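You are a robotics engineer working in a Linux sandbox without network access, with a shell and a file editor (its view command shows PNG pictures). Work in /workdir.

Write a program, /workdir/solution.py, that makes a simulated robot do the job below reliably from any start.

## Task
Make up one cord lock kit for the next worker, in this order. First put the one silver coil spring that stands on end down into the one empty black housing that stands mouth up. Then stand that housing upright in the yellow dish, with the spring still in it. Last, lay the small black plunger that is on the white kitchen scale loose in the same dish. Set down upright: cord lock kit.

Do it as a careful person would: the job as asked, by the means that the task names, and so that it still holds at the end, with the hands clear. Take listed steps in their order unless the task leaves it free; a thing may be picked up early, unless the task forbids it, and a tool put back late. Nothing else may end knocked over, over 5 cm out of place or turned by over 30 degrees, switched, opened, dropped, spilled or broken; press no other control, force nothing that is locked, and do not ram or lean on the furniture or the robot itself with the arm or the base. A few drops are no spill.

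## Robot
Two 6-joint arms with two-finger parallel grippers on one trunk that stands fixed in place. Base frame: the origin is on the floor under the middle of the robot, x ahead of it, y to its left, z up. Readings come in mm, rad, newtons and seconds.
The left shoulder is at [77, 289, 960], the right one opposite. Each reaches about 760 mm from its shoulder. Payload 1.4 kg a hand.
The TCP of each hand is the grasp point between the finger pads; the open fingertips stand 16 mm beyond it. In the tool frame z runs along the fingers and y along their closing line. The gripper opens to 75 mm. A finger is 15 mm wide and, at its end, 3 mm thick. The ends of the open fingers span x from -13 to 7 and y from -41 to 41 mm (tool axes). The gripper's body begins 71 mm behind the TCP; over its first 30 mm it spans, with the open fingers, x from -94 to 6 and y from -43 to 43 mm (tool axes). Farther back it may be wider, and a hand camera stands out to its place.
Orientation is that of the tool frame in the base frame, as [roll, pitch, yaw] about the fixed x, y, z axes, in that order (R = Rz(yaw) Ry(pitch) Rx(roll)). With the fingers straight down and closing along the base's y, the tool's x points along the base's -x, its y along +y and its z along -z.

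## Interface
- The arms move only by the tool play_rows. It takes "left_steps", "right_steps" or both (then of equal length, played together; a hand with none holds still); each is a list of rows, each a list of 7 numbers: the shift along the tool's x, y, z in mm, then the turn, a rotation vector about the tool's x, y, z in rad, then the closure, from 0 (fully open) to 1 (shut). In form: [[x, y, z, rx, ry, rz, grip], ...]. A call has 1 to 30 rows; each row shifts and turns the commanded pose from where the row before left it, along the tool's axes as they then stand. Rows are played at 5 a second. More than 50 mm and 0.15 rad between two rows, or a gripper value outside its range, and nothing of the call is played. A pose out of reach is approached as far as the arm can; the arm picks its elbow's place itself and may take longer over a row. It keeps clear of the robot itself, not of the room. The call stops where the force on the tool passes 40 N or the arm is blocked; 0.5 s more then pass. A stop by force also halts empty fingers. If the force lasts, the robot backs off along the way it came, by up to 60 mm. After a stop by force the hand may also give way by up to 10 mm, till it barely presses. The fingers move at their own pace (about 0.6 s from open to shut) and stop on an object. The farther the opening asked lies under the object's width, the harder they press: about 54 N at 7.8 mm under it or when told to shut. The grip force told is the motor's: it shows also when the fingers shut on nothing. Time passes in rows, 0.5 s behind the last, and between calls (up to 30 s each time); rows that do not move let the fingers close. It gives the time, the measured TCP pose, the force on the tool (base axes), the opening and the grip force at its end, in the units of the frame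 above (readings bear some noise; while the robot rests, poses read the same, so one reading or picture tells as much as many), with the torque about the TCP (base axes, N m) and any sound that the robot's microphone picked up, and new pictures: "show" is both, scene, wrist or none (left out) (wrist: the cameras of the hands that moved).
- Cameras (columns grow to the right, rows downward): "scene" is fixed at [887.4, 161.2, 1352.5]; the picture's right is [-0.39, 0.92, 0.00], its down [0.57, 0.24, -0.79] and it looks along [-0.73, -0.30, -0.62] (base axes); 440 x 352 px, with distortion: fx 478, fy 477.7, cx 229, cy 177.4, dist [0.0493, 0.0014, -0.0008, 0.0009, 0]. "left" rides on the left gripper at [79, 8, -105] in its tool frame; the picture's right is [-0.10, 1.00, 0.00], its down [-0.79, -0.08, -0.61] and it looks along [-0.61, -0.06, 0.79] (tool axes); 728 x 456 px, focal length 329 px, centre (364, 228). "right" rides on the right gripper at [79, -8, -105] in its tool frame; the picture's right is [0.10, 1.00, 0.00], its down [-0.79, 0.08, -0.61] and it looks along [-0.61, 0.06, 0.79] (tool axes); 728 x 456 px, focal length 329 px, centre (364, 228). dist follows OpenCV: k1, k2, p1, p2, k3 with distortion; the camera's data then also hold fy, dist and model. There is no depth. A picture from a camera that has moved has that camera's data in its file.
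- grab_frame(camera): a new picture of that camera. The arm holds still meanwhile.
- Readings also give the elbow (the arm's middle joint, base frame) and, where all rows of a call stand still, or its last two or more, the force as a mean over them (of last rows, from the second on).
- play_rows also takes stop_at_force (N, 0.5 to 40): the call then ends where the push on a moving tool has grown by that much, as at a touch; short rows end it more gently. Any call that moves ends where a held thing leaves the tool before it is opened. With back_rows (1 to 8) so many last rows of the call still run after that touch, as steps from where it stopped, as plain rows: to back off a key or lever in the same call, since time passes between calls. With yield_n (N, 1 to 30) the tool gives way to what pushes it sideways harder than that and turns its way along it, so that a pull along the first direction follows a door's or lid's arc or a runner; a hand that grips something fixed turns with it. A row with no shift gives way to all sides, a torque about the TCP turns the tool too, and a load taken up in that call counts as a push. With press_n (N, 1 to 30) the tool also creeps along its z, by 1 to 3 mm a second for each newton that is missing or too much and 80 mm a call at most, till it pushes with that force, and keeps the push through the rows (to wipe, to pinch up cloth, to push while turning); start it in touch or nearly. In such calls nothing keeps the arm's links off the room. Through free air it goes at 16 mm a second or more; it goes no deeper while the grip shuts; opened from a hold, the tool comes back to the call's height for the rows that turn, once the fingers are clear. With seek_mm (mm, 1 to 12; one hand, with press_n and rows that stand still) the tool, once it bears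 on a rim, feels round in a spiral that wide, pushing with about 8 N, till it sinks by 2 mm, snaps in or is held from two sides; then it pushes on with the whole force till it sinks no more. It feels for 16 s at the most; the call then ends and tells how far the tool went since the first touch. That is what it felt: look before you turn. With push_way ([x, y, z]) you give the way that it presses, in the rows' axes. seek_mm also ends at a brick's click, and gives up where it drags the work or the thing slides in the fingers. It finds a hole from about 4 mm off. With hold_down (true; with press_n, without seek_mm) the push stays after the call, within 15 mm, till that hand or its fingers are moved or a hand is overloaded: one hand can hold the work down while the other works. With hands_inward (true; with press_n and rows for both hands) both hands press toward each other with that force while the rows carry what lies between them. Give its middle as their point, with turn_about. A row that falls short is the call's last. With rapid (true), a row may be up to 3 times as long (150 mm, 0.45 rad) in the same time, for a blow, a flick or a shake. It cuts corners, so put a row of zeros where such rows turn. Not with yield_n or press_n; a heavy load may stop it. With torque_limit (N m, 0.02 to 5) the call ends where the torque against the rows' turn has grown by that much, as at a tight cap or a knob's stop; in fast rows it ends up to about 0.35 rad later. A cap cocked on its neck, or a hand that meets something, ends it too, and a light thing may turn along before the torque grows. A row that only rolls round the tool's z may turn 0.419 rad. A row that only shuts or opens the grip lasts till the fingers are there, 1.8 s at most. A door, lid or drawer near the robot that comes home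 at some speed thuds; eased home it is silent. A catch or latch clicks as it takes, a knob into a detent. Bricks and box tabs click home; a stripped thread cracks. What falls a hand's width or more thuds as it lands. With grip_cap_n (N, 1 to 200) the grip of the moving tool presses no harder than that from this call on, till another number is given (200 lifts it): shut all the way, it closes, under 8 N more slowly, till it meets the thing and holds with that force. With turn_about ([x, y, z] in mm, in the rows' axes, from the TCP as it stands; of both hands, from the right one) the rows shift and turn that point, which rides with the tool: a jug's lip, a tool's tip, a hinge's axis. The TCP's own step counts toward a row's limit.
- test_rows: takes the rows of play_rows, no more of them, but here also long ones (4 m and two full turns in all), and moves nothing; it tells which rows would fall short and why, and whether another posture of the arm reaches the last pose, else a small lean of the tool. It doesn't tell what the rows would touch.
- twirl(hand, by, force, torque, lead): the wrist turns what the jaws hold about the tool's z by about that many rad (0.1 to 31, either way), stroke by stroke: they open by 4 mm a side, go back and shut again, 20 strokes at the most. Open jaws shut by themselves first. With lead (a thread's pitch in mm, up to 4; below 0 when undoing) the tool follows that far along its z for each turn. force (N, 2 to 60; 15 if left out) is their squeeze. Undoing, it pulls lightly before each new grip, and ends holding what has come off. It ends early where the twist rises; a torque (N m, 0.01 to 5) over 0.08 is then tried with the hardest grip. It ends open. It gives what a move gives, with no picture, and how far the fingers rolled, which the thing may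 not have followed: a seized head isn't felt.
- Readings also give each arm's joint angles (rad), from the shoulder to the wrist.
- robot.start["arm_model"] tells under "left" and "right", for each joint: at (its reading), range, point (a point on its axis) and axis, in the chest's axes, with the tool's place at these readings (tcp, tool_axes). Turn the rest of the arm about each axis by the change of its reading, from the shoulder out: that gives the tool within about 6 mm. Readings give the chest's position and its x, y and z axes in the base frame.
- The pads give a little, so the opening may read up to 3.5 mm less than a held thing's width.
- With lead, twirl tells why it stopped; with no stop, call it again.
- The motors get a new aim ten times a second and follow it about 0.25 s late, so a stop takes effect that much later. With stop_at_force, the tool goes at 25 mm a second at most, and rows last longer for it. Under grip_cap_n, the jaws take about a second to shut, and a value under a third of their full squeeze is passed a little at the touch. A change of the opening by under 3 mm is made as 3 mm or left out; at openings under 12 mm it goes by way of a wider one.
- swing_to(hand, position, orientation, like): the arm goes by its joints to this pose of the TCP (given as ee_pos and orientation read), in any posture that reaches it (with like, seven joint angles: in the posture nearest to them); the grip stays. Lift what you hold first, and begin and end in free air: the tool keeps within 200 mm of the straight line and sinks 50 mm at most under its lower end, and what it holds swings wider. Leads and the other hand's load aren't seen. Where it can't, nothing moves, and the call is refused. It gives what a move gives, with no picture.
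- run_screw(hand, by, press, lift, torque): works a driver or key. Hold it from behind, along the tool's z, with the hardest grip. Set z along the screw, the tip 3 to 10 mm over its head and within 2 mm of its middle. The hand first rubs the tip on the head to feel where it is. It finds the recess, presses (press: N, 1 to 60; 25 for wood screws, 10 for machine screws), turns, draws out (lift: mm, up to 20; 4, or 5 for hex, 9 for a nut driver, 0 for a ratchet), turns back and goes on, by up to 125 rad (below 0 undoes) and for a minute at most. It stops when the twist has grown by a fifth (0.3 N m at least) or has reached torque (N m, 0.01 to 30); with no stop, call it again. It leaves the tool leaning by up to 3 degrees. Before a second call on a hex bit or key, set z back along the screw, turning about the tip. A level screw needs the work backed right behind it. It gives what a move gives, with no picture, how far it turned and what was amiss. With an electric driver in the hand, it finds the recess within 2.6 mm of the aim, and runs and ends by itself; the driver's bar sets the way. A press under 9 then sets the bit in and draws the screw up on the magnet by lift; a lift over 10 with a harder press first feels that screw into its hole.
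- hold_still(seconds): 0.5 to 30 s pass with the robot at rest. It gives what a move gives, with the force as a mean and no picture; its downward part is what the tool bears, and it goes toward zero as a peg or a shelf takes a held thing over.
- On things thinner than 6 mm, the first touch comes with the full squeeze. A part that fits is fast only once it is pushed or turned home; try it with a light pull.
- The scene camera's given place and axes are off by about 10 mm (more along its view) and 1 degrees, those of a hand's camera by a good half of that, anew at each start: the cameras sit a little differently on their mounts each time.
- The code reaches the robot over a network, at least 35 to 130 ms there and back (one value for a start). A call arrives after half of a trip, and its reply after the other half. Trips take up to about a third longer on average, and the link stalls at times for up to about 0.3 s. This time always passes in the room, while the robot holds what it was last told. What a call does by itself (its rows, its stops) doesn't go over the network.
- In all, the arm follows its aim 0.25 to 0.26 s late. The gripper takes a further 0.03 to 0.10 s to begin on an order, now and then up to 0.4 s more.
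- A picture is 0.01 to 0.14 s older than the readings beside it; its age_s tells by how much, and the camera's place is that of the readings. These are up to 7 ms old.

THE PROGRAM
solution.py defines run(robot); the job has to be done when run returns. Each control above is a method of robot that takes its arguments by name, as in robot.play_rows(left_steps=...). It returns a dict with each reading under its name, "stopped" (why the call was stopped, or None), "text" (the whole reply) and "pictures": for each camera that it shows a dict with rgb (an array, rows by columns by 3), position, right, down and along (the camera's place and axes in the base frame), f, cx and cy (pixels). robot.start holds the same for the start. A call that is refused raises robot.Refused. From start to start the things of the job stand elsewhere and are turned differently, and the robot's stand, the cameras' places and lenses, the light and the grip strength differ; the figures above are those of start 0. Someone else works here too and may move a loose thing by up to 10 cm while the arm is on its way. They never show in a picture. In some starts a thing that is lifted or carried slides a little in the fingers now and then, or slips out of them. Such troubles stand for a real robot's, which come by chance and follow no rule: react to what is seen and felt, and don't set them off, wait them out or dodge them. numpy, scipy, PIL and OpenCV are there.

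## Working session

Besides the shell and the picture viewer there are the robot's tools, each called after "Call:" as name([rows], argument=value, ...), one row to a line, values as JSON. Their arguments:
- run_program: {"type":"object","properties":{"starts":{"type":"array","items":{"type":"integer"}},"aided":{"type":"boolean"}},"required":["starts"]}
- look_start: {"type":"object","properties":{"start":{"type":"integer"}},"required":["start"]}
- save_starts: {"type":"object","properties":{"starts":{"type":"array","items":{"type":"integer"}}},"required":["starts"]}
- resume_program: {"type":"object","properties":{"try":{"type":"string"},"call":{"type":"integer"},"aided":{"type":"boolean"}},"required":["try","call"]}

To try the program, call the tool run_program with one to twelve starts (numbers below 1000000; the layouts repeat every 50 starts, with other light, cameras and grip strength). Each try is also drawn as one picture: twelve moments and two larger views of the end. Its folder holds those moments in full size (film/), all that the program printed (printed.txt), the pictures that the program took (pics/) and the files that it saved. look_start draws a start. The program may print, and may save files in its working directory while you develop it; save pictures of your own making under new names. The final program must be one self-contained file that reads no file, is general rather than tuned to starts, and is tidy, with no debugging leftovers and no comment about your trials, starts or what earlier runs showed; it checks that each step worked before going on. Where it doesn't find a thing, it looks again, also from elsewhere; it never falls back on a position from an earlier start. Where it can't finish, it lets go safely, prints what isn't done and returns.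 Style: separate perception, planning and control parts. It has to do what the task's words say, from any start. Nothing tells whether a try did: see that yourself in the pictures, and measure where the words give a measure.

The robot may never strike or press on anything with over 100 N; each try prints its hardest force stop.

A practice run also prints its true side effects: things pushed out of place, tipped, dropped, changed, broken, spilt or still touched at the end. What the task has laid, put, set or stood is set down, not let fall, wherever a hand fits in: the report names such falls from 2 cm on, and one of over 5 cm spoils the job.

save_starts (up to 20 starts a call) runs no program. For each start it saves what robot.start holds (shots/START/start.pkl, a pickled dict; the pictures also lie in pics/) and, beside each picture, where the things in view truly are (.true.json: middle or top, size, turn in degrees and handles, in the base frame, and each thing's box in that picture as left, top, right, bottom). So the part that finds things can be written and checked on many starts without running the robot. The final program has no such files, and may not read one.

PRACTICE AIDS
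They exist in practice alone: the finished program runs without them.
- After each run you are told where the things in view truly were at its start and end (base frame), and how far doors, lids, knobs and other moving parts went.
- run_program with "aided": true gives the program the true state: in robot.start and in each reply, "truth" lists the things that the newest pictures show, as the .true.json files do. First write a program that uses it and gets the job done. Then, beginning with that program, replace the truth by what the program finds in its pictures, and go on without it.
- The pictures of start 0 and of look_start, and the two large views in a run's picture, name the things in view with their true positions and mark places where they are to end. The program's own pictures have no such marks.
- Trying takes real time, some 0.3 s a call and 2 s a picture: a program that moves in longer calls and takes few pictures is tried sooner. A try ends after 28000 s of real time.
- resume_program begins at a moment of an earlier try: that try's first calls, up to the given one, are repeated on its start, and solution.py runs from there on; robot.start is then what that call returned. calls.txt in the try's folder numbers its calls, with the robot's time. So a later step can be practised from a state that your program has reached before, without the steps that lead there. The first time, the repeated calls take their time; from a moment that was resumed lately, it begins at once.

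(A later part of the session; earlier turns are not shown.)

```bash
cd /workdir && ls && wc -l src/*.py && cat src/f_job.py
```

```text
build.py
cal0.pkl
cal26.pkl
cal8.pkl
calfit.py
calfit2.py
calfit3.py
crops.py
d1.py
d2.py
d3.py
d4.py
d5.py
dev_tail.py
e1.py
ed.py
exp_base.py
fingers.pkl
fingfit.py
fingfit2.py
kin.py
lg.sh
lib.py
lin.pkl
m.png
m1.png
mkexp.py
mont.py
moves.pkl
pics
rect.py
replay.py
runs
scalefit.py
shots
solution.py
src
start0
summ.py
t1.py
t10.py
t11.py
t12.py
t13.py
t14.py
t15.py
t16.py
t17.py
t2.py
t3.py
t4.py
t5.py
t6.py
t7.py
t8.py
t9.py
tab.py
vw.py
  108 src/a_geom.py
  208 src/b2_things.py
  316 src/b_see.py
  164 src/c_world.py
  216 src/d_plan.py
  152 src/e_arm.py
  410 src/f_job.py
 1574 total


# ---------------------------------------------------------------- control: looking

class Lookout:
    """Moves the hands' cameras about to calibrate them and to find things."""

    CALIBRATION_VIEWS = ((190, 0, 12, 0), (150, -45, 0, 0), (110, -45, 20, 10), (100, 0, 5, -12), (150, 45, 0, 0),
                         (110, 40, 20, 0), (150, 0, 30, 12), (120, -20, 8, 0), (120, 20, 15, -8), (170, -30, 5, 8))
    SWEEP = ((380, 170), (560, 170), (520, -20), (380, 350))

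    def __init__(self, robot):
        self.robot, self.world = robot, World(robot.start)
        self.arms = {hand: Arm(robot, hand, self.world) for hand in HANDS}
        self.first_views = [View(robot.start["pictures"]["scene"])] + [self.world.view(hand, robot.start) for hand in HANDS]
        self.active, self.calibrated, self.loaded = None, set(), False

    def place(self, name):
        return self.world.place(self.world.things[name])

    def activate(self, hand):
        """That arm, with the other one out of its way."""
        for other in HANDS:
            if other != hand and self.active in (None, other):
                self.arms[other].park()
        self.active = hand
        return self.arms[hand]

    def use(self, hand):
        if hand not in self.calibrated:
            self.calibrate(hand)
        return self.activate(hand)

    def overviews(self, hands):
        """Sets of wide views, each from farther afield than the one before."""
        yield self.first_views
        if self.active and not self.arms[self.active].held:
            self.arms[self.active].park()
        yield [View(self.robot.grab_frame(camera="scene")["pictures"]["scene"])]
        for hand in hands:
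            for x, y in self.SWEEP:
                pose = look_pose(self.world, hand, np.array([x, y if hand == "left" else -y, self.world.table]), 230, lead=0.3)
                if pose is not None:
                    self.activate(hand).travel(*pose, 210)
                    yield [self.arms[hand].look()]

    def calibrate(self, hand):
        """Look at the scale from several poses, with the fingers standing out against it."""
        world = self.world
        if "scale" in world.things and self.calibrate_over_scale(self.activate(hand)):
            return
        for views in self.overviews(HANDS):
            for pose in (locate_scale(view, world.table) for view in views):
                if pose is not None:
                    world.expect("scale", pose, pose[2])
                    if self.calibrate_over_scale(self.activate(hand)):
                        return
        raise Trouble("the scale was not found")

    def calibrate_over_scale(self, arm):
        world, good, fingers = self.world, 0, [0, 0]
        for k, (distance, *angles) in enumerate(self.CALIBRATION_VIEWS):
            pose = look_pose(world, arm.hand, self.place("scale") + SCALE_TOP * UP, distance, *np.radians(angles), -0.06)
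            if pose is None:
                continue
            arm.spread((50, 34, 60)[k % 3])
            arm.travel(*pose, 100)
            view = arm.look()
            view.finger_edges = find_fingers(view, 12 if min(fingers) else 40)
            for edges in view.finger_edges:
                fingers[int(edges.points[0, 1] > 0)] += 1
            edges = find_scale(view, world.table, world.things["scale"].pose)
            if edges is not None:
                world.note(view, "scale", edges, 20 if good > 1 else 80)
                good += 1
            world.adjust(view, 4)
            dbg("cal", arm.hand, k, good, fingers, world.things["scale"].pose, world.table)  #DBG
            if good >= 7 and min(fingers) >= 3 or k >= 3 and not good:
                break
        if good >= 3 and min(fingers) >= 1:
            self.calibrated.add(arm.hand)
        return arm.hand in self.calibrated

    def sight(self, arm, name, within=130.0):
        """Take a picture and find a thing within some mm of where it was; tells whether it was found."""
        world, view = self.world, arm.look()
        place = self.place(name)
        if name == "dish":
            edges = find_dish(view, world.table)
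        elif name == "plunger":
            scale = world.support(place)[0] == "scale" and find_scale(view, world.table, world.things["scale"].pose)
            if scale:
                world.note(view, "scale", scale, 15)
            edges = find_plunger(view, place, within, world.dark_things())
        else:
            edges = find_upright(view, name, place, within)
        if edges is not None:
            dbg("see", name, edges.place - place, round(np.degrees(edges.yaw)), getattr(view, "dbg", 0), *(["glint", float(glint_in_mouth(view, edges.place, edges.yaw))] if name == "housing" else []))  #DBG
            world.note(view, name, edges, 15 if name == "dish" else 8)
        else: dbg("see", name, "NOT FOUND", getattr(view, "dbg", 0))  #DBG
        world.adjust(view)
        self.view = view
        return edges is not None

    def inspect(self, arm, name, within=130.0):
        """Look at a thing from afar and then from near; tells whether it is there."""
        arm.spread(40)
        views = [(110, 0), (90, 0.4), (90, -0.4)] if name == "dish" else [(100, 0), (45, 0.5), (45, -0.5), (45, 0)]
        found, glints = 0, []
        for k, (distance, swing) in enumerate(views):
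            if k == 0 and self.world.things[name].seen and name != "dish":
                distance = 60
            pose = look_pose(self.world, arm.hand, self.place(name) + 20 * UP, distance, swing, lead=0.15)
            if pose is None:
                continue
            arm.travel(*pose)
            if self.sight(arm, name, within):
                found += 1
                if name == "housing":
                    glints.append(glint_in_mouth(self.view, self.place(name), self.world.things[name].pose[2]))
            if found >= 2 and self.world.things[name].seen >= (2 if name == "dish" else 3) or k == 1 and not found:
                break
        if glints:
            self.loaded = max(glints) > 1.6
        return found >= 2

    def leads(self, name, views):
        """Places where these views may show a thing, likeliest first."""
        table = self.world.table
        if name == "dish":
            return [edges.place for edges in (find_dish(view, table) for view in views) if edges is not None]
        found = [spot for view in views for spot in spots(view, table, name == "spring")]
        return [place for _, place in sorted(found, key=lambda spot: -spot[0]) if place[0] > 200]

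    def locate(self, name, hand=None):
        """Find a thing from near: where it was last, else by following the leads in ever wider views."""
        world, tried = self.world, []
        if name in world.things and self.inspect(self.use(hand or self.hand_for(self.place(name))), name):
            return
        for views in self.overviews([hand] if hand else HANDS):
            for place in self.leads(name, views)[:6]:
                chosen = hand or self.hand_for(place)
                if world.kinematics[chosen].distance(place) > 800 or any(np.linalg.norm(place - p) < 25 for p in tried):
                    continue
                tried.append(place)
                arm = self.use(chosen)
                world.expect(name, place)
                if self.inspect(arm, name, 60):
                    return
        world.things.pop(name, None)
        raise Trouble(f"the {name} was not found")

    def hand_for(self, place):
        if self.active and self.world.kinematics[self.active].distance(place) < 600:
            return self.active
        return nearest_hands(self.world, place)[0]


# ---------------------------------------------------------------- control: the job

class Held:
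    """A thing between the fingers: its foot's place and its axes in the tool frame."""

    def __init__(self, name, foot, axes):
        self.name, self.foot, self.axes = name, foot, axes


class Job(Lookout):
    GRIP_FORCE = {"spring": 9, "housing": 14, "plunger": 12}
    LEAST_WIDTH = {"spring": 3.5, "housing": 7.5, "plunger": 6.0}

    def take(self, grasp):
        """Close in on a thing from above, looking as the hand comes down, and grip it."""
        world, name, arm = self.world, grasp.name, self.use(grasp.hand)
        thing, unseen = world.things[name], 0
        arm.spread(grasp.opening)
        p, R = grasp.pose(self.place(name))
        arm.travel(p + 40 * UP, R)
        for height in (22, 9, 0, None, None, None):
            unseen = 0 if self.sight(arm, name) else unseen + 1
            if world.things[name] is not thing or unseen > 1 and height is not None:
                raise Trouble(f"the {name} is no longer where it was")
            p, R = grasp.pose(self.place(name))
            p = p + (2.0 * UP if name == "plunger" else 0)
            miss = p - arm.pose()[0]
            if height is None: dbg("take", name, "miss", miss @ turn(grasp.yaw * UP))  #DBG
            if height is None and (np.abs(miss @ turn(grasp.yaw * UP)) < [1.5, 0.8, 1.5]).all():
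                break
            arm.move(p + (height or 0) * UP, R, 4, arm.ALL)
        if name == "plunger":
            arm.shift((miss[2] - 2.5) * UP, 1, arm.IN_PLANE)
            self.sight(arm, name)
            dbg("take", name, "miss", grasp.pose(self.place(name))[0] - arm.pose()[0])  #DBG
        p, R = arm.pose()
        held = Held(name, R.T @ (self.place(name) - p) * [1, 0, 1], R.T @ turn(thing.pose[2] * UP))
        arm.grip(self.GRIP_FORCE[name])
        dbg("gripped", name, arm.opening, arm.reply[arm.hand + "_finger_force"], held.foot)  #DBG
        if arm.opening < self.LEAST_WIDTH[name]:
            arm.open(grasp.opening)
            raise Trouble(f"the grip missed the {name}")
        arm.held = held
        del world.things[name]
        return arm

    def lift(self, arm):
        arm.shift((self.world.table + CARRY_HEIGHT - arm.foot()[2]) * UP, 10)
        arm.look(); tru(arm)  #DBG

    def set_down(self, arm, place, R, opening, depth=2.0):
        """Lower the held thing till it bears on a place, let go and draw the hand up."""
        arm.carry(place + 7 * UP, R, 6, arm.ALL)
        arm.carry(place - depth * UP, R, 4)
        for _ in range(2):
            dbg("set", arm.foot() - place)  #DBG
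            if (arm.foot() - place)[2] < 2.5 - depth:
                break
            arm.shift(-2.5 * UP)
        held, foot, axes = arm.held, arm.foot(), arm.pose()[1] @ arm.held.axes
        dbg("set", foot - place); arm.look(); tru(arm)  #DBG
        arm.open(opening)
        arm.look(); tru(arm)  #DBG
        self.world.expect(held.name, foot, np.arctan2(axes[1, 0], axes[0, 0]))
        arm.shift(30 * UP, 8)

    def line_up_housing(self, hand):
        """Turn the housing on its spot till its long side points along that hand's arm."""
        plan = plan_turn(self.world, hand)
        if plan is None:
            raise Trouble("the housing is out of reach")
        grasp, yaw = plan
        dbg("TURN", grasp.hand, np.degrees([grasp.pitch, yaw - grasp.yaw]))  #DBG
        if grasp.hand != self.active:
            self.locate("housing", grasp.hand)
        arm = self.take(grasp)
        place, R = np.r_[arm.foot()[:2], self.world.table], tool_axes(yaw, grasp.pitch)
        arm.shift(9 * UP, 5)
        arm.carry(place + 9 * UP, R, 8)
        self.set_down(arm, place, R, 22)
        self.locate("housing", hand)

    def spring_into_housing(self):
        world = self.world
        self.locate("spring")
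        hand = nearest_hands(world, self.place("spring"), self.place("housing"))[0]
        if hand != self.active:
            self.locate("spring", hand)
            self.locate("housing", hand)
        if abs(off_line(world, hand)) > 0.2:
            self.line_up_housing(hand)
        grasp = plan_spring(world, hand)
        if grasp is None:
            raise Trouble("the spring is out of reach")
        dbg("SPRING", grasp.hand, np.degrees([grasp.pitch, off_line(world, hand)]))  #DBG
        arm = self.take(grasp)
        self.lift(arm)
        housing = None
        for _ in range(3):
            housing, mouth = world.things["housing"], self.place("housing") + HOUSING_TOP * UP
            R = tool_axes(facing(housing.pose[2], arm.kinematics.bearing(mouth))[0], grasp.pitch)
            arm.carry(np.r_[mouth[:2], world.table + CARRY_HEIGHT], R, 22)
            if not self.sight(arm, "housing"):
                self.locate("housing", hand)
            if world.things["housing"] is housing:
                break
        self.insert(arm, R)

    def insert(self, arm, R):
        """Lower the held spring into the mouth and let go of it there."""
        for _ in range(4):
            for height in (12, 5, 5, 5, 5):
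                arm.carry(self.place("housing") + (HOUSING_TOP + height) * UP, R, 4, arm.ALL)
                along, across, height = self.aim_spring(arm)
                if height < 7 and abs(along) < 1.0 and abs(across) < 1.2:
                    break
            for _ in range(3):
                if abs(across) > 0.15:
                    arm.sidestep(across)
                    along, across, height = self.aim_spring(arm)
            for depth in (3.0, 8.0, 9.0):
                arm.shift(-(height + depth) * UP, 1.2, arm.IN_PLANE)
                along, across, height = self.aim_spring(arm)
                if height < -6:
                    arm.open(15)
                    arm.look(); tru(arm)  #DBG
                    arm.shift(30 * UP, 8)
                    return
                if height > -1:
                    break
            arm.shift((12 - height) * UP, 3)
        raise Trouble("the spring did not go into the housing")

    def aim_spring(self, arm):
        """The mouth's offset from under the spring, along and across, and the spring's height over it."""
        world, view = self.world, arm.look()
        slide = spring_slide(view, arm.held.foot, arm.held.axes)
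        dbg("  slide", slide)  #DBG
        mask = np.zeros(view.grey.shape, np.uint8)
        fill_hull(mask, view.tool_camera.project(arm.held.foot + SHAPES["spring"] @ arm.held.axes.T))
        clear = view.clear * (1 - cv2.dilate(mask, disc(3)))
        edges = trace_mouth(view, self.place("housing"), world.things["housing"].pose[2], clear)
        dbg("  mouth", None if edges is None else (edges.place - self.place("housing"), len(edges.points)))  #DBG
        if edges is not None:
            world.note(view, "housing", edges, 8)
        world.adjust(view)
        R = arm.pose()[1]
        miss = self.place("housing") + HOUSING_TOP * UP - arm.foot()
        dbg("aim", np.array([miss @ unit(R[:, 0] * [1, 1, 0]), miss @ unit(R[:, 1] * [1, 1, 0]), -miss[2]])); tru(arm)  #DBG
        return miss @ unit(R[:, 0] * [1, 1, 0]), miss @ unit(R[:, 1] * [1, 1, 0]), -miss[2]

    def draw_dish_nearer(self):
        plan = plan_pull(self.world)
        if plan is None or self.pulled:
            raise Trouble("the dish is out of reach")
        hand, p, R, pull = plan
        dbg("PULL", hand, pull)  #DBG
        arm, self.pulled = self.use(hand), True
        arm.spread(26)
        arm.travel(p - 35 * R[:, 2], R)
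        arm.move(p, R, 8)
        arm.look(); tru(arm)  #DBG
        arm.open(9)
        arm.look(); tru(arm)  #DBG
        arm.shift(pull, 5)
        arm.look(); tru(arm)  #DBG
        arm.open(26)
        arm.shift(-30 * R[:, 2], 8)
        self.world.expect("dish", self.place("dish") + pull)
        self.locate("dish", hand)
        tru(arm)  #DBG

    def over_dish(self, arm, grasp, spot_for):
        """Carry the held thing to over its spot in the dish; gives that spot and the hand's axes."""
        for _ in range(3):
            dish, found = self.world.things["dish"], spot_for(self.world, grasp)
            if found is None:
                break
            spot, R = found[0], tool_axes(found[1], grasp.pitch)
            arm.carry(np.r_[spot[:2], self.world.table + CARRY_HEIGHT], R, 22)
            tru(arm)  #DBG
            before = self.place("dish")
            if not self.sight(arm, "dish"):
                self.locate("dish", arm.hand)
            elif self.world.things["dish"] is dish:
                return spot + self.place("dish") - before, R
        raise Trouble("no spot in the dish is in reach")

    def housing_into_dish(self):
        world = self.world
        self.locate("dish")
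        if not any(serves_dish(world, hand) for hand in HANDS):
            self.draw_dish_nearer()
        hands = nearest_hands(world, self.place("dish"))
        grasp = plan_housing(world, hands)
        if grasp is None:
            return self.line_up_housing(hands[0])
        dbg("HOUSING", grasp.hand, np.degrees([grasp.pitch, off_line(world, grasp.hand)]))  #DBG
        if grasp.hand != self.active:
            self.locate("dish", grasp.hand)
        self.locate("housing", grasp.hand)
        arm = self.take(grasp)
        self.lift(arm)
        self.set_down(arm, *self.over_dish(arm, grasp, housing_spot), 21)

    def plunger_into_dish(self):
        grasp = plan_plunger(self.world)
        if grasp is None:
            raise Trouble("no hand reaches both the plunger and the dish")
        dbg("PLUNGER", grasp.hand, np.degrees(grasp.pitch), grasp.opening)  #DBG
        if grasp.hand != self.active:
            self.locate("plunger", grasp.hand)
        arm = self.take(grasp)
        self.lift(arm)
        self.set_down(arm, *self.over_dish(arm, grasp, plunger_spot), arm.opening + 7, -1.0)

    def in_dish(self, name):
        return self.world.support(self.place(name))[0] == "dish"

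    def next_step(self):
        """Look at how the work stands; gives the step to do, or None if all is done."""
        self.locate("housing")
        if not self.loaded:
            return self.spring_into_housing
        if not self.in_dish("housing"):
            return self.housing_into_dish
        if "plunger" not in self.world.things:
            self.world.expect("plunger", self.place("scale"))
        self.locate("plunger")
        return None if self.in_dish("plunger") else self.plunger_into_dish

    def work(self):
        self.pulled = False
        for _ in range(5):
            try:
                step = self.next_step()
                if step is None:
                    return
                step()
            except Trouble as trouble:
                dbg("TROUBLE", trouble); print(len(_REC), trouble)  #DBG
                arm = self.arms[self.active]
                arm.look(); tru(arm)  #DBG
                if arm.held or "not found" in str(trouble):
                    return
        print("Not done")


def run(robot):
    job = Job(robot)
    job.work()
    job.arms[job.active].park()
```

```bash
cd /workdir && cat src/e_arm.py && cat src/d_plan.py
```

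```text
# ---------------------------------------------------------------- control: one arm

class Arm:
    """Moves a hand to true poses, making up for the calibrated errors and the joints' friction."""

    FRICTION = np.array([0.003, 0.012, 0.007, 0.005, 0.005, 0.005])
    FINEST = np.array([0.0015, 0.0008, 0.001, 0.002, 0.004, 0.004])
    SHAKE = np.outer(np.linspace(1.6, 0.3, 16) * (-1) ** np.arange(16), [0.005, 0.018, -0.018, 0.01, 0.008, 0.008])
    ALL, IN_PLANE, LAST = np.array([[1, 1, 1, 1, 1, 1], [0, 1, 1, 1, 0, 0], [0, 0, 0, 0, 0, 1]], bool)

    def __init__(self, robot, hand, world):
        self.robot, self.hand, self.world = robot, hand, world
        self.kinematics = world.kinematics[hand]
        self.bias, self.play, self.way, self.droop = np.zeros((4, 6))
        self.read(robot.start)
        self.aim = self.joints.copy()
        self.closure, self.held = 0.0, None

    def read(self, reply):
        self.reply, self.opening = reply, reply[self.hand + "_width"]
        R = Rotation.from_euler("xyz", reply[self.hand + "_orientation"]).as_matrix()
        near = np.array(reply[self.hand + "_joint angles"])[Kinematics.JOINTS]
        p = np.array(reply[self.hand + "_ee_pos"], float)
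        self.joints = self.kinematics.inverse(p, R, near, -0.1, -0.1)[0] + self.bias

    def error(self, joints):
        return self.world.joint_errors(self.hand, self.kinematics.gravity(joints)) + self.play

    def pose(self):
        return self.kinematics.forward(self.joints + self.error(self.joints))

    def foot(self):
        """Where the held thing's foot is."""
        p, R = self.pose()
        return p + R @ self.held.foot

    def look(self):
        self.reply = {**self.reply, **self.robot.grab_frame(camera=self.hand)}
        view = self.world.view(self.hand, self.reply, self.play)
        self.bias = self.bias + 0.5 * (view.joints - self.joints)
        self.joints, self.play = view.joints, view.play
        return view

    def move(self, p, R, pace=35.0, settle=None, tolerance=5.0):
        """Go straight to a pose, by pace mm a row; with settle, precisely and by those joints alone."""
        start, axes = self.pose()
        spin = rotvec(axes.T @ R)
        count = int(np.ceil(max(np.linalg.norm(p - start) / pace, np.linalg.norm(spin) / 0.11, 1)))
        if np.linalg.norm(p - start) > 60:
            self.play = np.zeros(6)
        q, path = self.joints, []
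        for share in np.arange(1, count + 1) / count:
            true, miss = self.kinematics.inverse(start + share * (p - start), axes @ turn(share * spin),
                                                 q + self.error(q), 0.08, 0.2)
            q = true - self.error(true)
            path.append(q)
        if miss > tolerance:
            raise Trouble(f"the {self.hand} hand can't reach {np.round(p)}")
        if settle is None:
            self.follow(path)
        else:
            self.settle(path, settle)
        dbg("  mv", self.hand[0], len(path), settle is not None, "lag", (self.aim - self.joints) * 1e3, "miss", (self.pose()[0] - p) @ turn(self.kinematics.bearing(p) * UP))  #DBG

    def shift(self, by, pace=35.0, settle=None, tolerance=5.0):
        p, R = self.pose()
        self.move(p + by, R, pace, settle, tolerance)

    def carry(self, place, R, pace, settle=None):
        """Take the held thing's foot to a place."""
        self.move(place - R @ self.held.foot, R, pace, settle)

    def sidestep(self, by):
        """Move the fingertips along their closing line with the last joint alone, which is the finest."""
        lever = self.kinematics.jacobian(self.joints)[:3, 5] @ self.kinematics.forward(self.joints)[1][:, 1]
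        self.settle([self.joints + self.LAST * by / lever], self.LAST)

    def follow(self, path):
        """Play a path of joint readings. Each joint's aim leads it by its friction."""
        before, way, last, aims = self.joints, self.way, self.joints, []
        short = np.abs(path[-1] - before).max() < 0.2
        for q in path:
            moves = np.abs(q - last) > self.FINEST
            way, last = np.where(moves, np.sign(q - last), way), np.where(moves, q, last)
            aims.append(last + np.where(short & (way == self.way), self.aim - before, self.droop + way * self.FRICTION))
        self.send(aims)
        self.way = way
        if not short:
            self.droop = self.droop + 0.3 * (self.aim - self.joints - way * self.FRICTION - self.droop)

    def settle(self, path, joints):
        """Play a path with a dying tremor, which leaves the joints in the middle of their friction's dead band."""
        aims = np.array(path + path[-1:] * max(len(self.SHAKE) - len(path), 11)) + self.droop
        aims[-len(self.SHAKE):] += self.SHAKE
        self.send(np.where(joints, np.vstack([aims, path[-1] + self.droop]), self.aim))
        self.way = np.where(joints, 0.0, self.way)
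        self.droop = self.droop + 0.65 * joints * (self.aim - self.joints - self.droop)

    def send(self, aims, **options):
        rows = []
        for aim in aims:
            parts = 1 + int((np.linalg.norm(self.row(self.aim, aim).reshape(2, 3), axis=1) / [46, 0.14]).max())
            stops = np.linspace(self.aim, aim, parts + 1)
            rows += [self.row(a, b) for a, b in zip(stops, stops[1:])]
            self.aim = aim
        rows = [[*map(float, row), self.closure] for row in rows + [np.zeros(6)]]
        for first in range(0, len(rows), 30):
            self.read(self.robot.play_rows(**{self.hand + "_steps": rows[first:first + 30]}, **options))
            if self.reply["stopped"] or "out of reach" in self.reply["text"]:
                self.aim, self.way = self.joints.copy(), np.zeros(6)
                raise Trouble(f"the {self.hand} arm was stopped: {self.reply['stopped'] or 'out of reach'}")
        if self.held and self.opening < 3:
            raise Trouble(f"the {self.held.name} is not in the hand")

    def row(self, start, end):
        (p, R), (to, axes) = self.kinematics.forward(start), self.kinematics.forward(end)
        return np.r_[R.T @ (to - p), rotvec(R.T @ axes)]

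    def spread(self, opening):
        """Set empty fingers to an opening with the next move."""
        if not self.held:
            self.closure = 1 - opening / 75

    def open(self, opening):
        self.held = None
        self.spread(opening)
        self.send([self.aim])

    def grip(self, force):
        self.closure = 1.0
        self.send([self.aim] * 2, grip_cap_n=force)

    def rise(self, height):
        """Go straight up till the fingertips are that high over the table."""
        p, R = self.pose()
        missing = self.world.table + height - (p + TIP * R[:, 2])[2]
        if missing > 6:
            self.shift(missing * UP, 20, tolerance=np.inf)

    def travel(self, p, R, height=58.0):
        """Go to a pose, passing at least that high over the table."""
        self.rise(height)
        lack = self.world.table + height - (p + TIP * R[:, 2])[2]
        if lack > 6:
            self.move(p + lack * UP, R, tolerance=np.inf)
        self.move(p, R)

    def park(self):
        side = np.sign(self.kinematics.shoulder[1])
        self.travel(np.r_[self.kinematics.shoulder[:2] + [220, side * 90], self.world.table + 240], tool_axes(side * 0.3), 100)


# ---------------------------------------------------------------- planning

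class Trouble(Exception):
    """A step that could not be done."""


CAMERA = np.array([79.0, 0.0, -105.0])
CARRY_HEIGHT, PULL = 45.0, 38.0
PITCHES = np.radians(np.arange(0, 46, 3))
SPRING_WAYS = [(swing, 18.0) for swing in np.radians([0, 25, -25, 50, -50, 75, -75, 100, -100])]
HOUSING_WAYS = [(0.0, 25.0)]
PLUNGER_WAYS = [(0.0, 23.0)], [(0.96, 31.0), (-0.96, 31.0), (np.pi / 2, 33.0)]


def box(x, y, z):
    return np.array(np.meshgrid(x, y, z)).reshape(3, -1).T


def hand_points(opening):
    """Points on the fingers, the gripper's body and the camera, in the tool frame."""
    depths = np.array([16, 11, 6, 1, -4, -12, -20, -32, -45, -68])
    thick = np.interp(-depths, [-16, 4, 45, 68], [3, 6.5, 27, 31])
    back = np.interp(-depths, [-16, 4, 68], [-5, -23, -70])
    one = np.vstack([np.c_[6 + (back - 6) * k, thick * j, depths] for k, j in ((0, 0), (0, 1), (0.5, 0.8), (1, 0), (1, 0.5))])
    return np.vstack([finger(one, -1, opening), finger(one, 1, opening),
                      box([6, -44, -94], [-43, 0, 43], [-71, -101]), CAMERA + box([-12, 12], [-22, 0, 22], [-14, 8])])


def clearance(world, points, names):
    """How near the points come to these things, in mm."""
    nearest = 100.0
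    for thing in (world.things[name] for name in names if name in world.things):
        x, y, z = ((points - world.place(thing)) @ turn(thing.pose[2] * UP)).T
        if thing.name == "dish":
            radius = np.hypot(x, y)
            inner = ((z - DISH_FLOOR) * 23 - (radius - 32) * 30) / np.hypot(23, 30)
            gap = np.where((radius < 55) & (z < DISH_RIM), inner,
                           np.hypot(np.maximum(np.abs(radius - 57.5) - 2.5, 0), np.maximum(z - DISH_RIM, 0)))
        else:
            half, top = {"scale": (np.array(SCALE_SIZE) / 2, SCALE_TOP), "spring": ((3, 3), SPRING_LENGTH),
                         "housing": ((9.5, 6), HOUSING_TOP), "plunger": ((10, 6), PLUNGER_HEIGHT)}[thing.name]
            gap = np.linalg.norm(np.maximum([np.abs(x) - half[0], np.abs(y) - half[1], z - top], 0), axis=0)
        nearest = min(nearest, gap.min())
    return nearest


class Grasp:
    """A hand's hold on a thing: a point of the tool lies at some height over the thing's foot."""

    def __init__(self, hand, name, yaw, pitch, opening):
        self.hand, self.name, self.yaw, self.pitch, self.opening = hand, name, yaw, pitch, opening
        lean = np.sin(pitch)
        self.point, self.height = {
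            "spring": (np.array([0.5, 0.0, 12.0]), 14.5),
            "housing": (np.array([0.0, 0.0, 9.0]), 16.0),
            "plunger": (np.array([0.5 + 4 * lean, 0.0, 13.5]), 0.6 + 2.5 * np.cos(pitch) + (5.5 - 4 * lean) * lean),
        }[name]

    def pose(self, foot, yaw=None):
        R = tool_axes(self.yaw if yaw is None else yaw, self.pitch)
        return foot + self.height * UP - R @ self.point, R

    def room(self, world, foot, yaw=None, names=None, opening=None):
        """The hand's clearance from the other things with the held one's foot at a place."""
        p, R = self.pose(foot, yaw)
        names = names or set(world.things) - {self.name, world.support(foot)[0]}
        return clearance(world, p + hand_points(opening or self.opening) @ R.T, names)

    def reaches(self, world, foot, yaw=None):
        p, R = self.pose(foot, yaw)
        lift = max(world.table + CARRY_HEIGHT + 5 - foot[2], 30)
        return all(world.kinematics[self.hand].posture(p + z * UP, R) is not None for z in (0.0, lift))


def facing(yaw, bearing):
    """The two headings along an axis, the one nearer to the bearing first."""
    near = bearing + wrap(yaw - bearing, np.pi)
    return near, near - np.sign(near - bearing) * np.pi


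def nearest_hands(world, *places):
    return sorted(HANDS, key=lambda hand: max(world.kinematics[hand].distance(p) for p in places))


def look_pose(world, hand, target, distance, swing=0.0, pitch=0.0, roll=0.0, lead=0.0):
    """A pose from which the camera sees target about that far beyond the fingertips.

    With lead (rad) the target shows that far clear of the fingers.
    """
    kinematics = world.kinematics[hand]
    camera = world.mounts[hand][0] + world.errors[hand][World.SHIFT]
    sight = turn([0, lead, 0]) @ unit(np.array([6.0, 0, TIP]) - camera)
    for more in np.radians(np.arange(0, 61, 4)):
        for farther in (0, 40, 80):
            for yaw in kinematics.bearing(target) + swing * np.array([1, 0.5]):
                R = tool_axes(yaw, pitch + more) @ turn([roll, 0, 0])
                p = target - R @ (camera + sight * (141 + distance + farther))
                low = (p + hand_points(75) @ R.T)[:, 2].min()
                if pitch + more < 0.8 and low > world.table + 50 and kinematics.posture(p, R) is not None:
                    return p, R
    return None


def holds(world, hands, name, ways, least_room=3.0):
    """The holds on a thing that are in reach and clear of the others, the steepest first.

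    Each way is a turn from the thing's own axis and the opening that it needs.
    """
    thing = world.things[name]
    foot = world.place(thing)
    for pitch in PITCHES:
        for hand in hands:
            bearing = world.kinematics[hand].bearing(foot)
            for swing, opening in ways:
                for yaw in [bearing + swing] if name == "spring" else facing(thing.pose[2] + swing, bearing):
                    grasp = Grasp(hand, name, yaw, pitch, opening)
                    if abs(yaw - bearing) < 1.9 and grasp.room(world, foot) > least_room and grasp.reaches(world, foot):
                        yield grasp


def off_line(world, hand):
    """By how much the housing's long side is turned from the line to that hand's shoulder."""
    housing = world.things["housing"]
    return wrap(housing.pose[2] - world.kinematics[hand].bearing(housing.pose), np.pi)


def plan_turn(world, hand):
    """A hold with which the housing can be turned on its spot into line with that hand's arm, and the heading."""
    foot = world.place(world.things["housing"])
    for holder in sorted(HANDS, key=lambda other: other != hand):
        for grasp in holds(world, [holder], "housing", HOUSING_WAYS):
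            yaw = facing(world.kinematics[hand].bearing(foot), world.kinematics[holder].bearing(foot))[0]
            if all(grasp.room(world, foot, y) > 2 and grasp.reaches(world, foot, y) for y in np.linspace(yaw, grasp.yaw, 4)):
                return grasp, yaw
    return None


def plan_spring(world, hand):
    """A hold on the spring that also reaches the housing's mouth."""
    mouth = world.place(world.things["housing"]) + HOUSING_TOP * UP
    for least_room in (6.0, 1.5):
        for grasp in holds(world, [hand], "spring", SPRING_WAYS, least_room):
            if grasp.reaches(world, mouth - 10 * UP, world.kinematics[hand].bearing(mouth)):
                return grasp
    return None


def dish_floor(world):
    return world.place(world.things["dish"]) + DISH_FLOOR * UP


def housing_spot(world, grasp):
    """Where in the dish the housing is stood, to one side, and the hand's heading there."""
    bearing = world.kinematics[grasp.hand].bearing(dish_floor(world))
    return dish_floor(world) + turn(bearing * UP) @ [-4 - 14 * np.sin(grasp.pitch), -14.0, 0], bearing


def serves_dish(world, hand):
    grasp = Grasp(hand, "housing", 0.0, PITCHES[-1], 0.0)
    return grasp.reaches(world, *housing_spot(world, grasp))


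def plan_housing(world, hands):
    """A hold on the housing with which it can be stood in the dish."""
    return next((grasp for grasp in holds(world, hands, "housing", HOUSING_WAYS)
                 if grasp.reaches(world, *housing_spot(world, grasp))), None)


def plunger_spot(world, grasp):
    """The place in the dish and the heading at which a held plunger is laid farthest from all, or None."""
    floor = dish_floor(world)
    bearing, options = world.kinematics[grasp.hand].bearing(floor), []
    if not grasp.reaches(world, floor - 22 * heading(bearing), bearing):
        return None
    opening = grasp.opening - 6
    for spot in floor + np.vstack([ring(22.0, 0, 24), ring(18.0, 0, 16), ring(14.0, 0, 8)]):
        for yaw in bearing + np.radians([0, 20, -20]):
            room = min(grasp.room(world, spot, yaw, ["housing"], opening) - 3,
                       grasp.room(world, spot + 4 * UP, yaw, ["dish", "scale"], opening) + 2,
                       clearance(world, spot + ring(10.0, 3, 12), ["housing"]) - 3)
            options.append((room - abs(yaw - bearing), spot, yaw))
    for room, spot, yaw in sorted(options, key=lambda option: -option[0]):
        if room > 2 and grasp.reaches(world, spot, yaw):
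            return spot, yaw
    return None


def plan_plunger(world):
    """A hold on the plunger with which it can be laid in the dish: across its width where that can be."""
    hands = nearest_hands(world, dish_floor(world))
    return next((grasp for ways in PLUNGER_WAYS for grasp in holds(world, hands, "plunger", ways)
                 if plunger_spot(world, grasp)), None)


def plan_pull(world):
    """A hand, its pose astride the dish's near rim, and a short pull that brings the dish nearer."""
    dish = world.place(world.things["dish"])
    body = dish + np.vstack([SHAPES["dish"], ring(54.0, SCALE_TOP)])
    others, options = set(world.things) - {"dish"}, []
    for hand in HANDS:
        kinematics = world.kinematics[hand]
        bearing = kinematics.bearing(dish)
        toward_scale = np.sign(np.cross(heading(bearing), world.place(world.things["scale"]) - dish)[2])
        for pitch in PITCHES:
            R = tool_axes(bearing, pitch) @ turn([0, 0, -toward_scale * np.pi / 2])
            p = dish + DISH_RIM * UP - (DISH_RADIUS - 2) * heading(bearing) - 6 * R[:, 2]
            if kinematics.posture(p, R) is None or clearance(world, p + hand_points(30) @ R.T, others) < 4:
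                continue
            for way in bearing + np.radians(np.arange(120, 241, 15)):
                for length in (PULL, 0.75 * PULL, 0.5 * PULL):
                    if min(clearance(world, body + k * length * heading(way), others) for k in (0.5, 1)) > 5:
                        options.append((kinematics.distance(dish + length * heading(way)), hand, p, R, length * heading(way)))
            break
    return min(options, key=lambda option: option[0])[1:] if options else None
```

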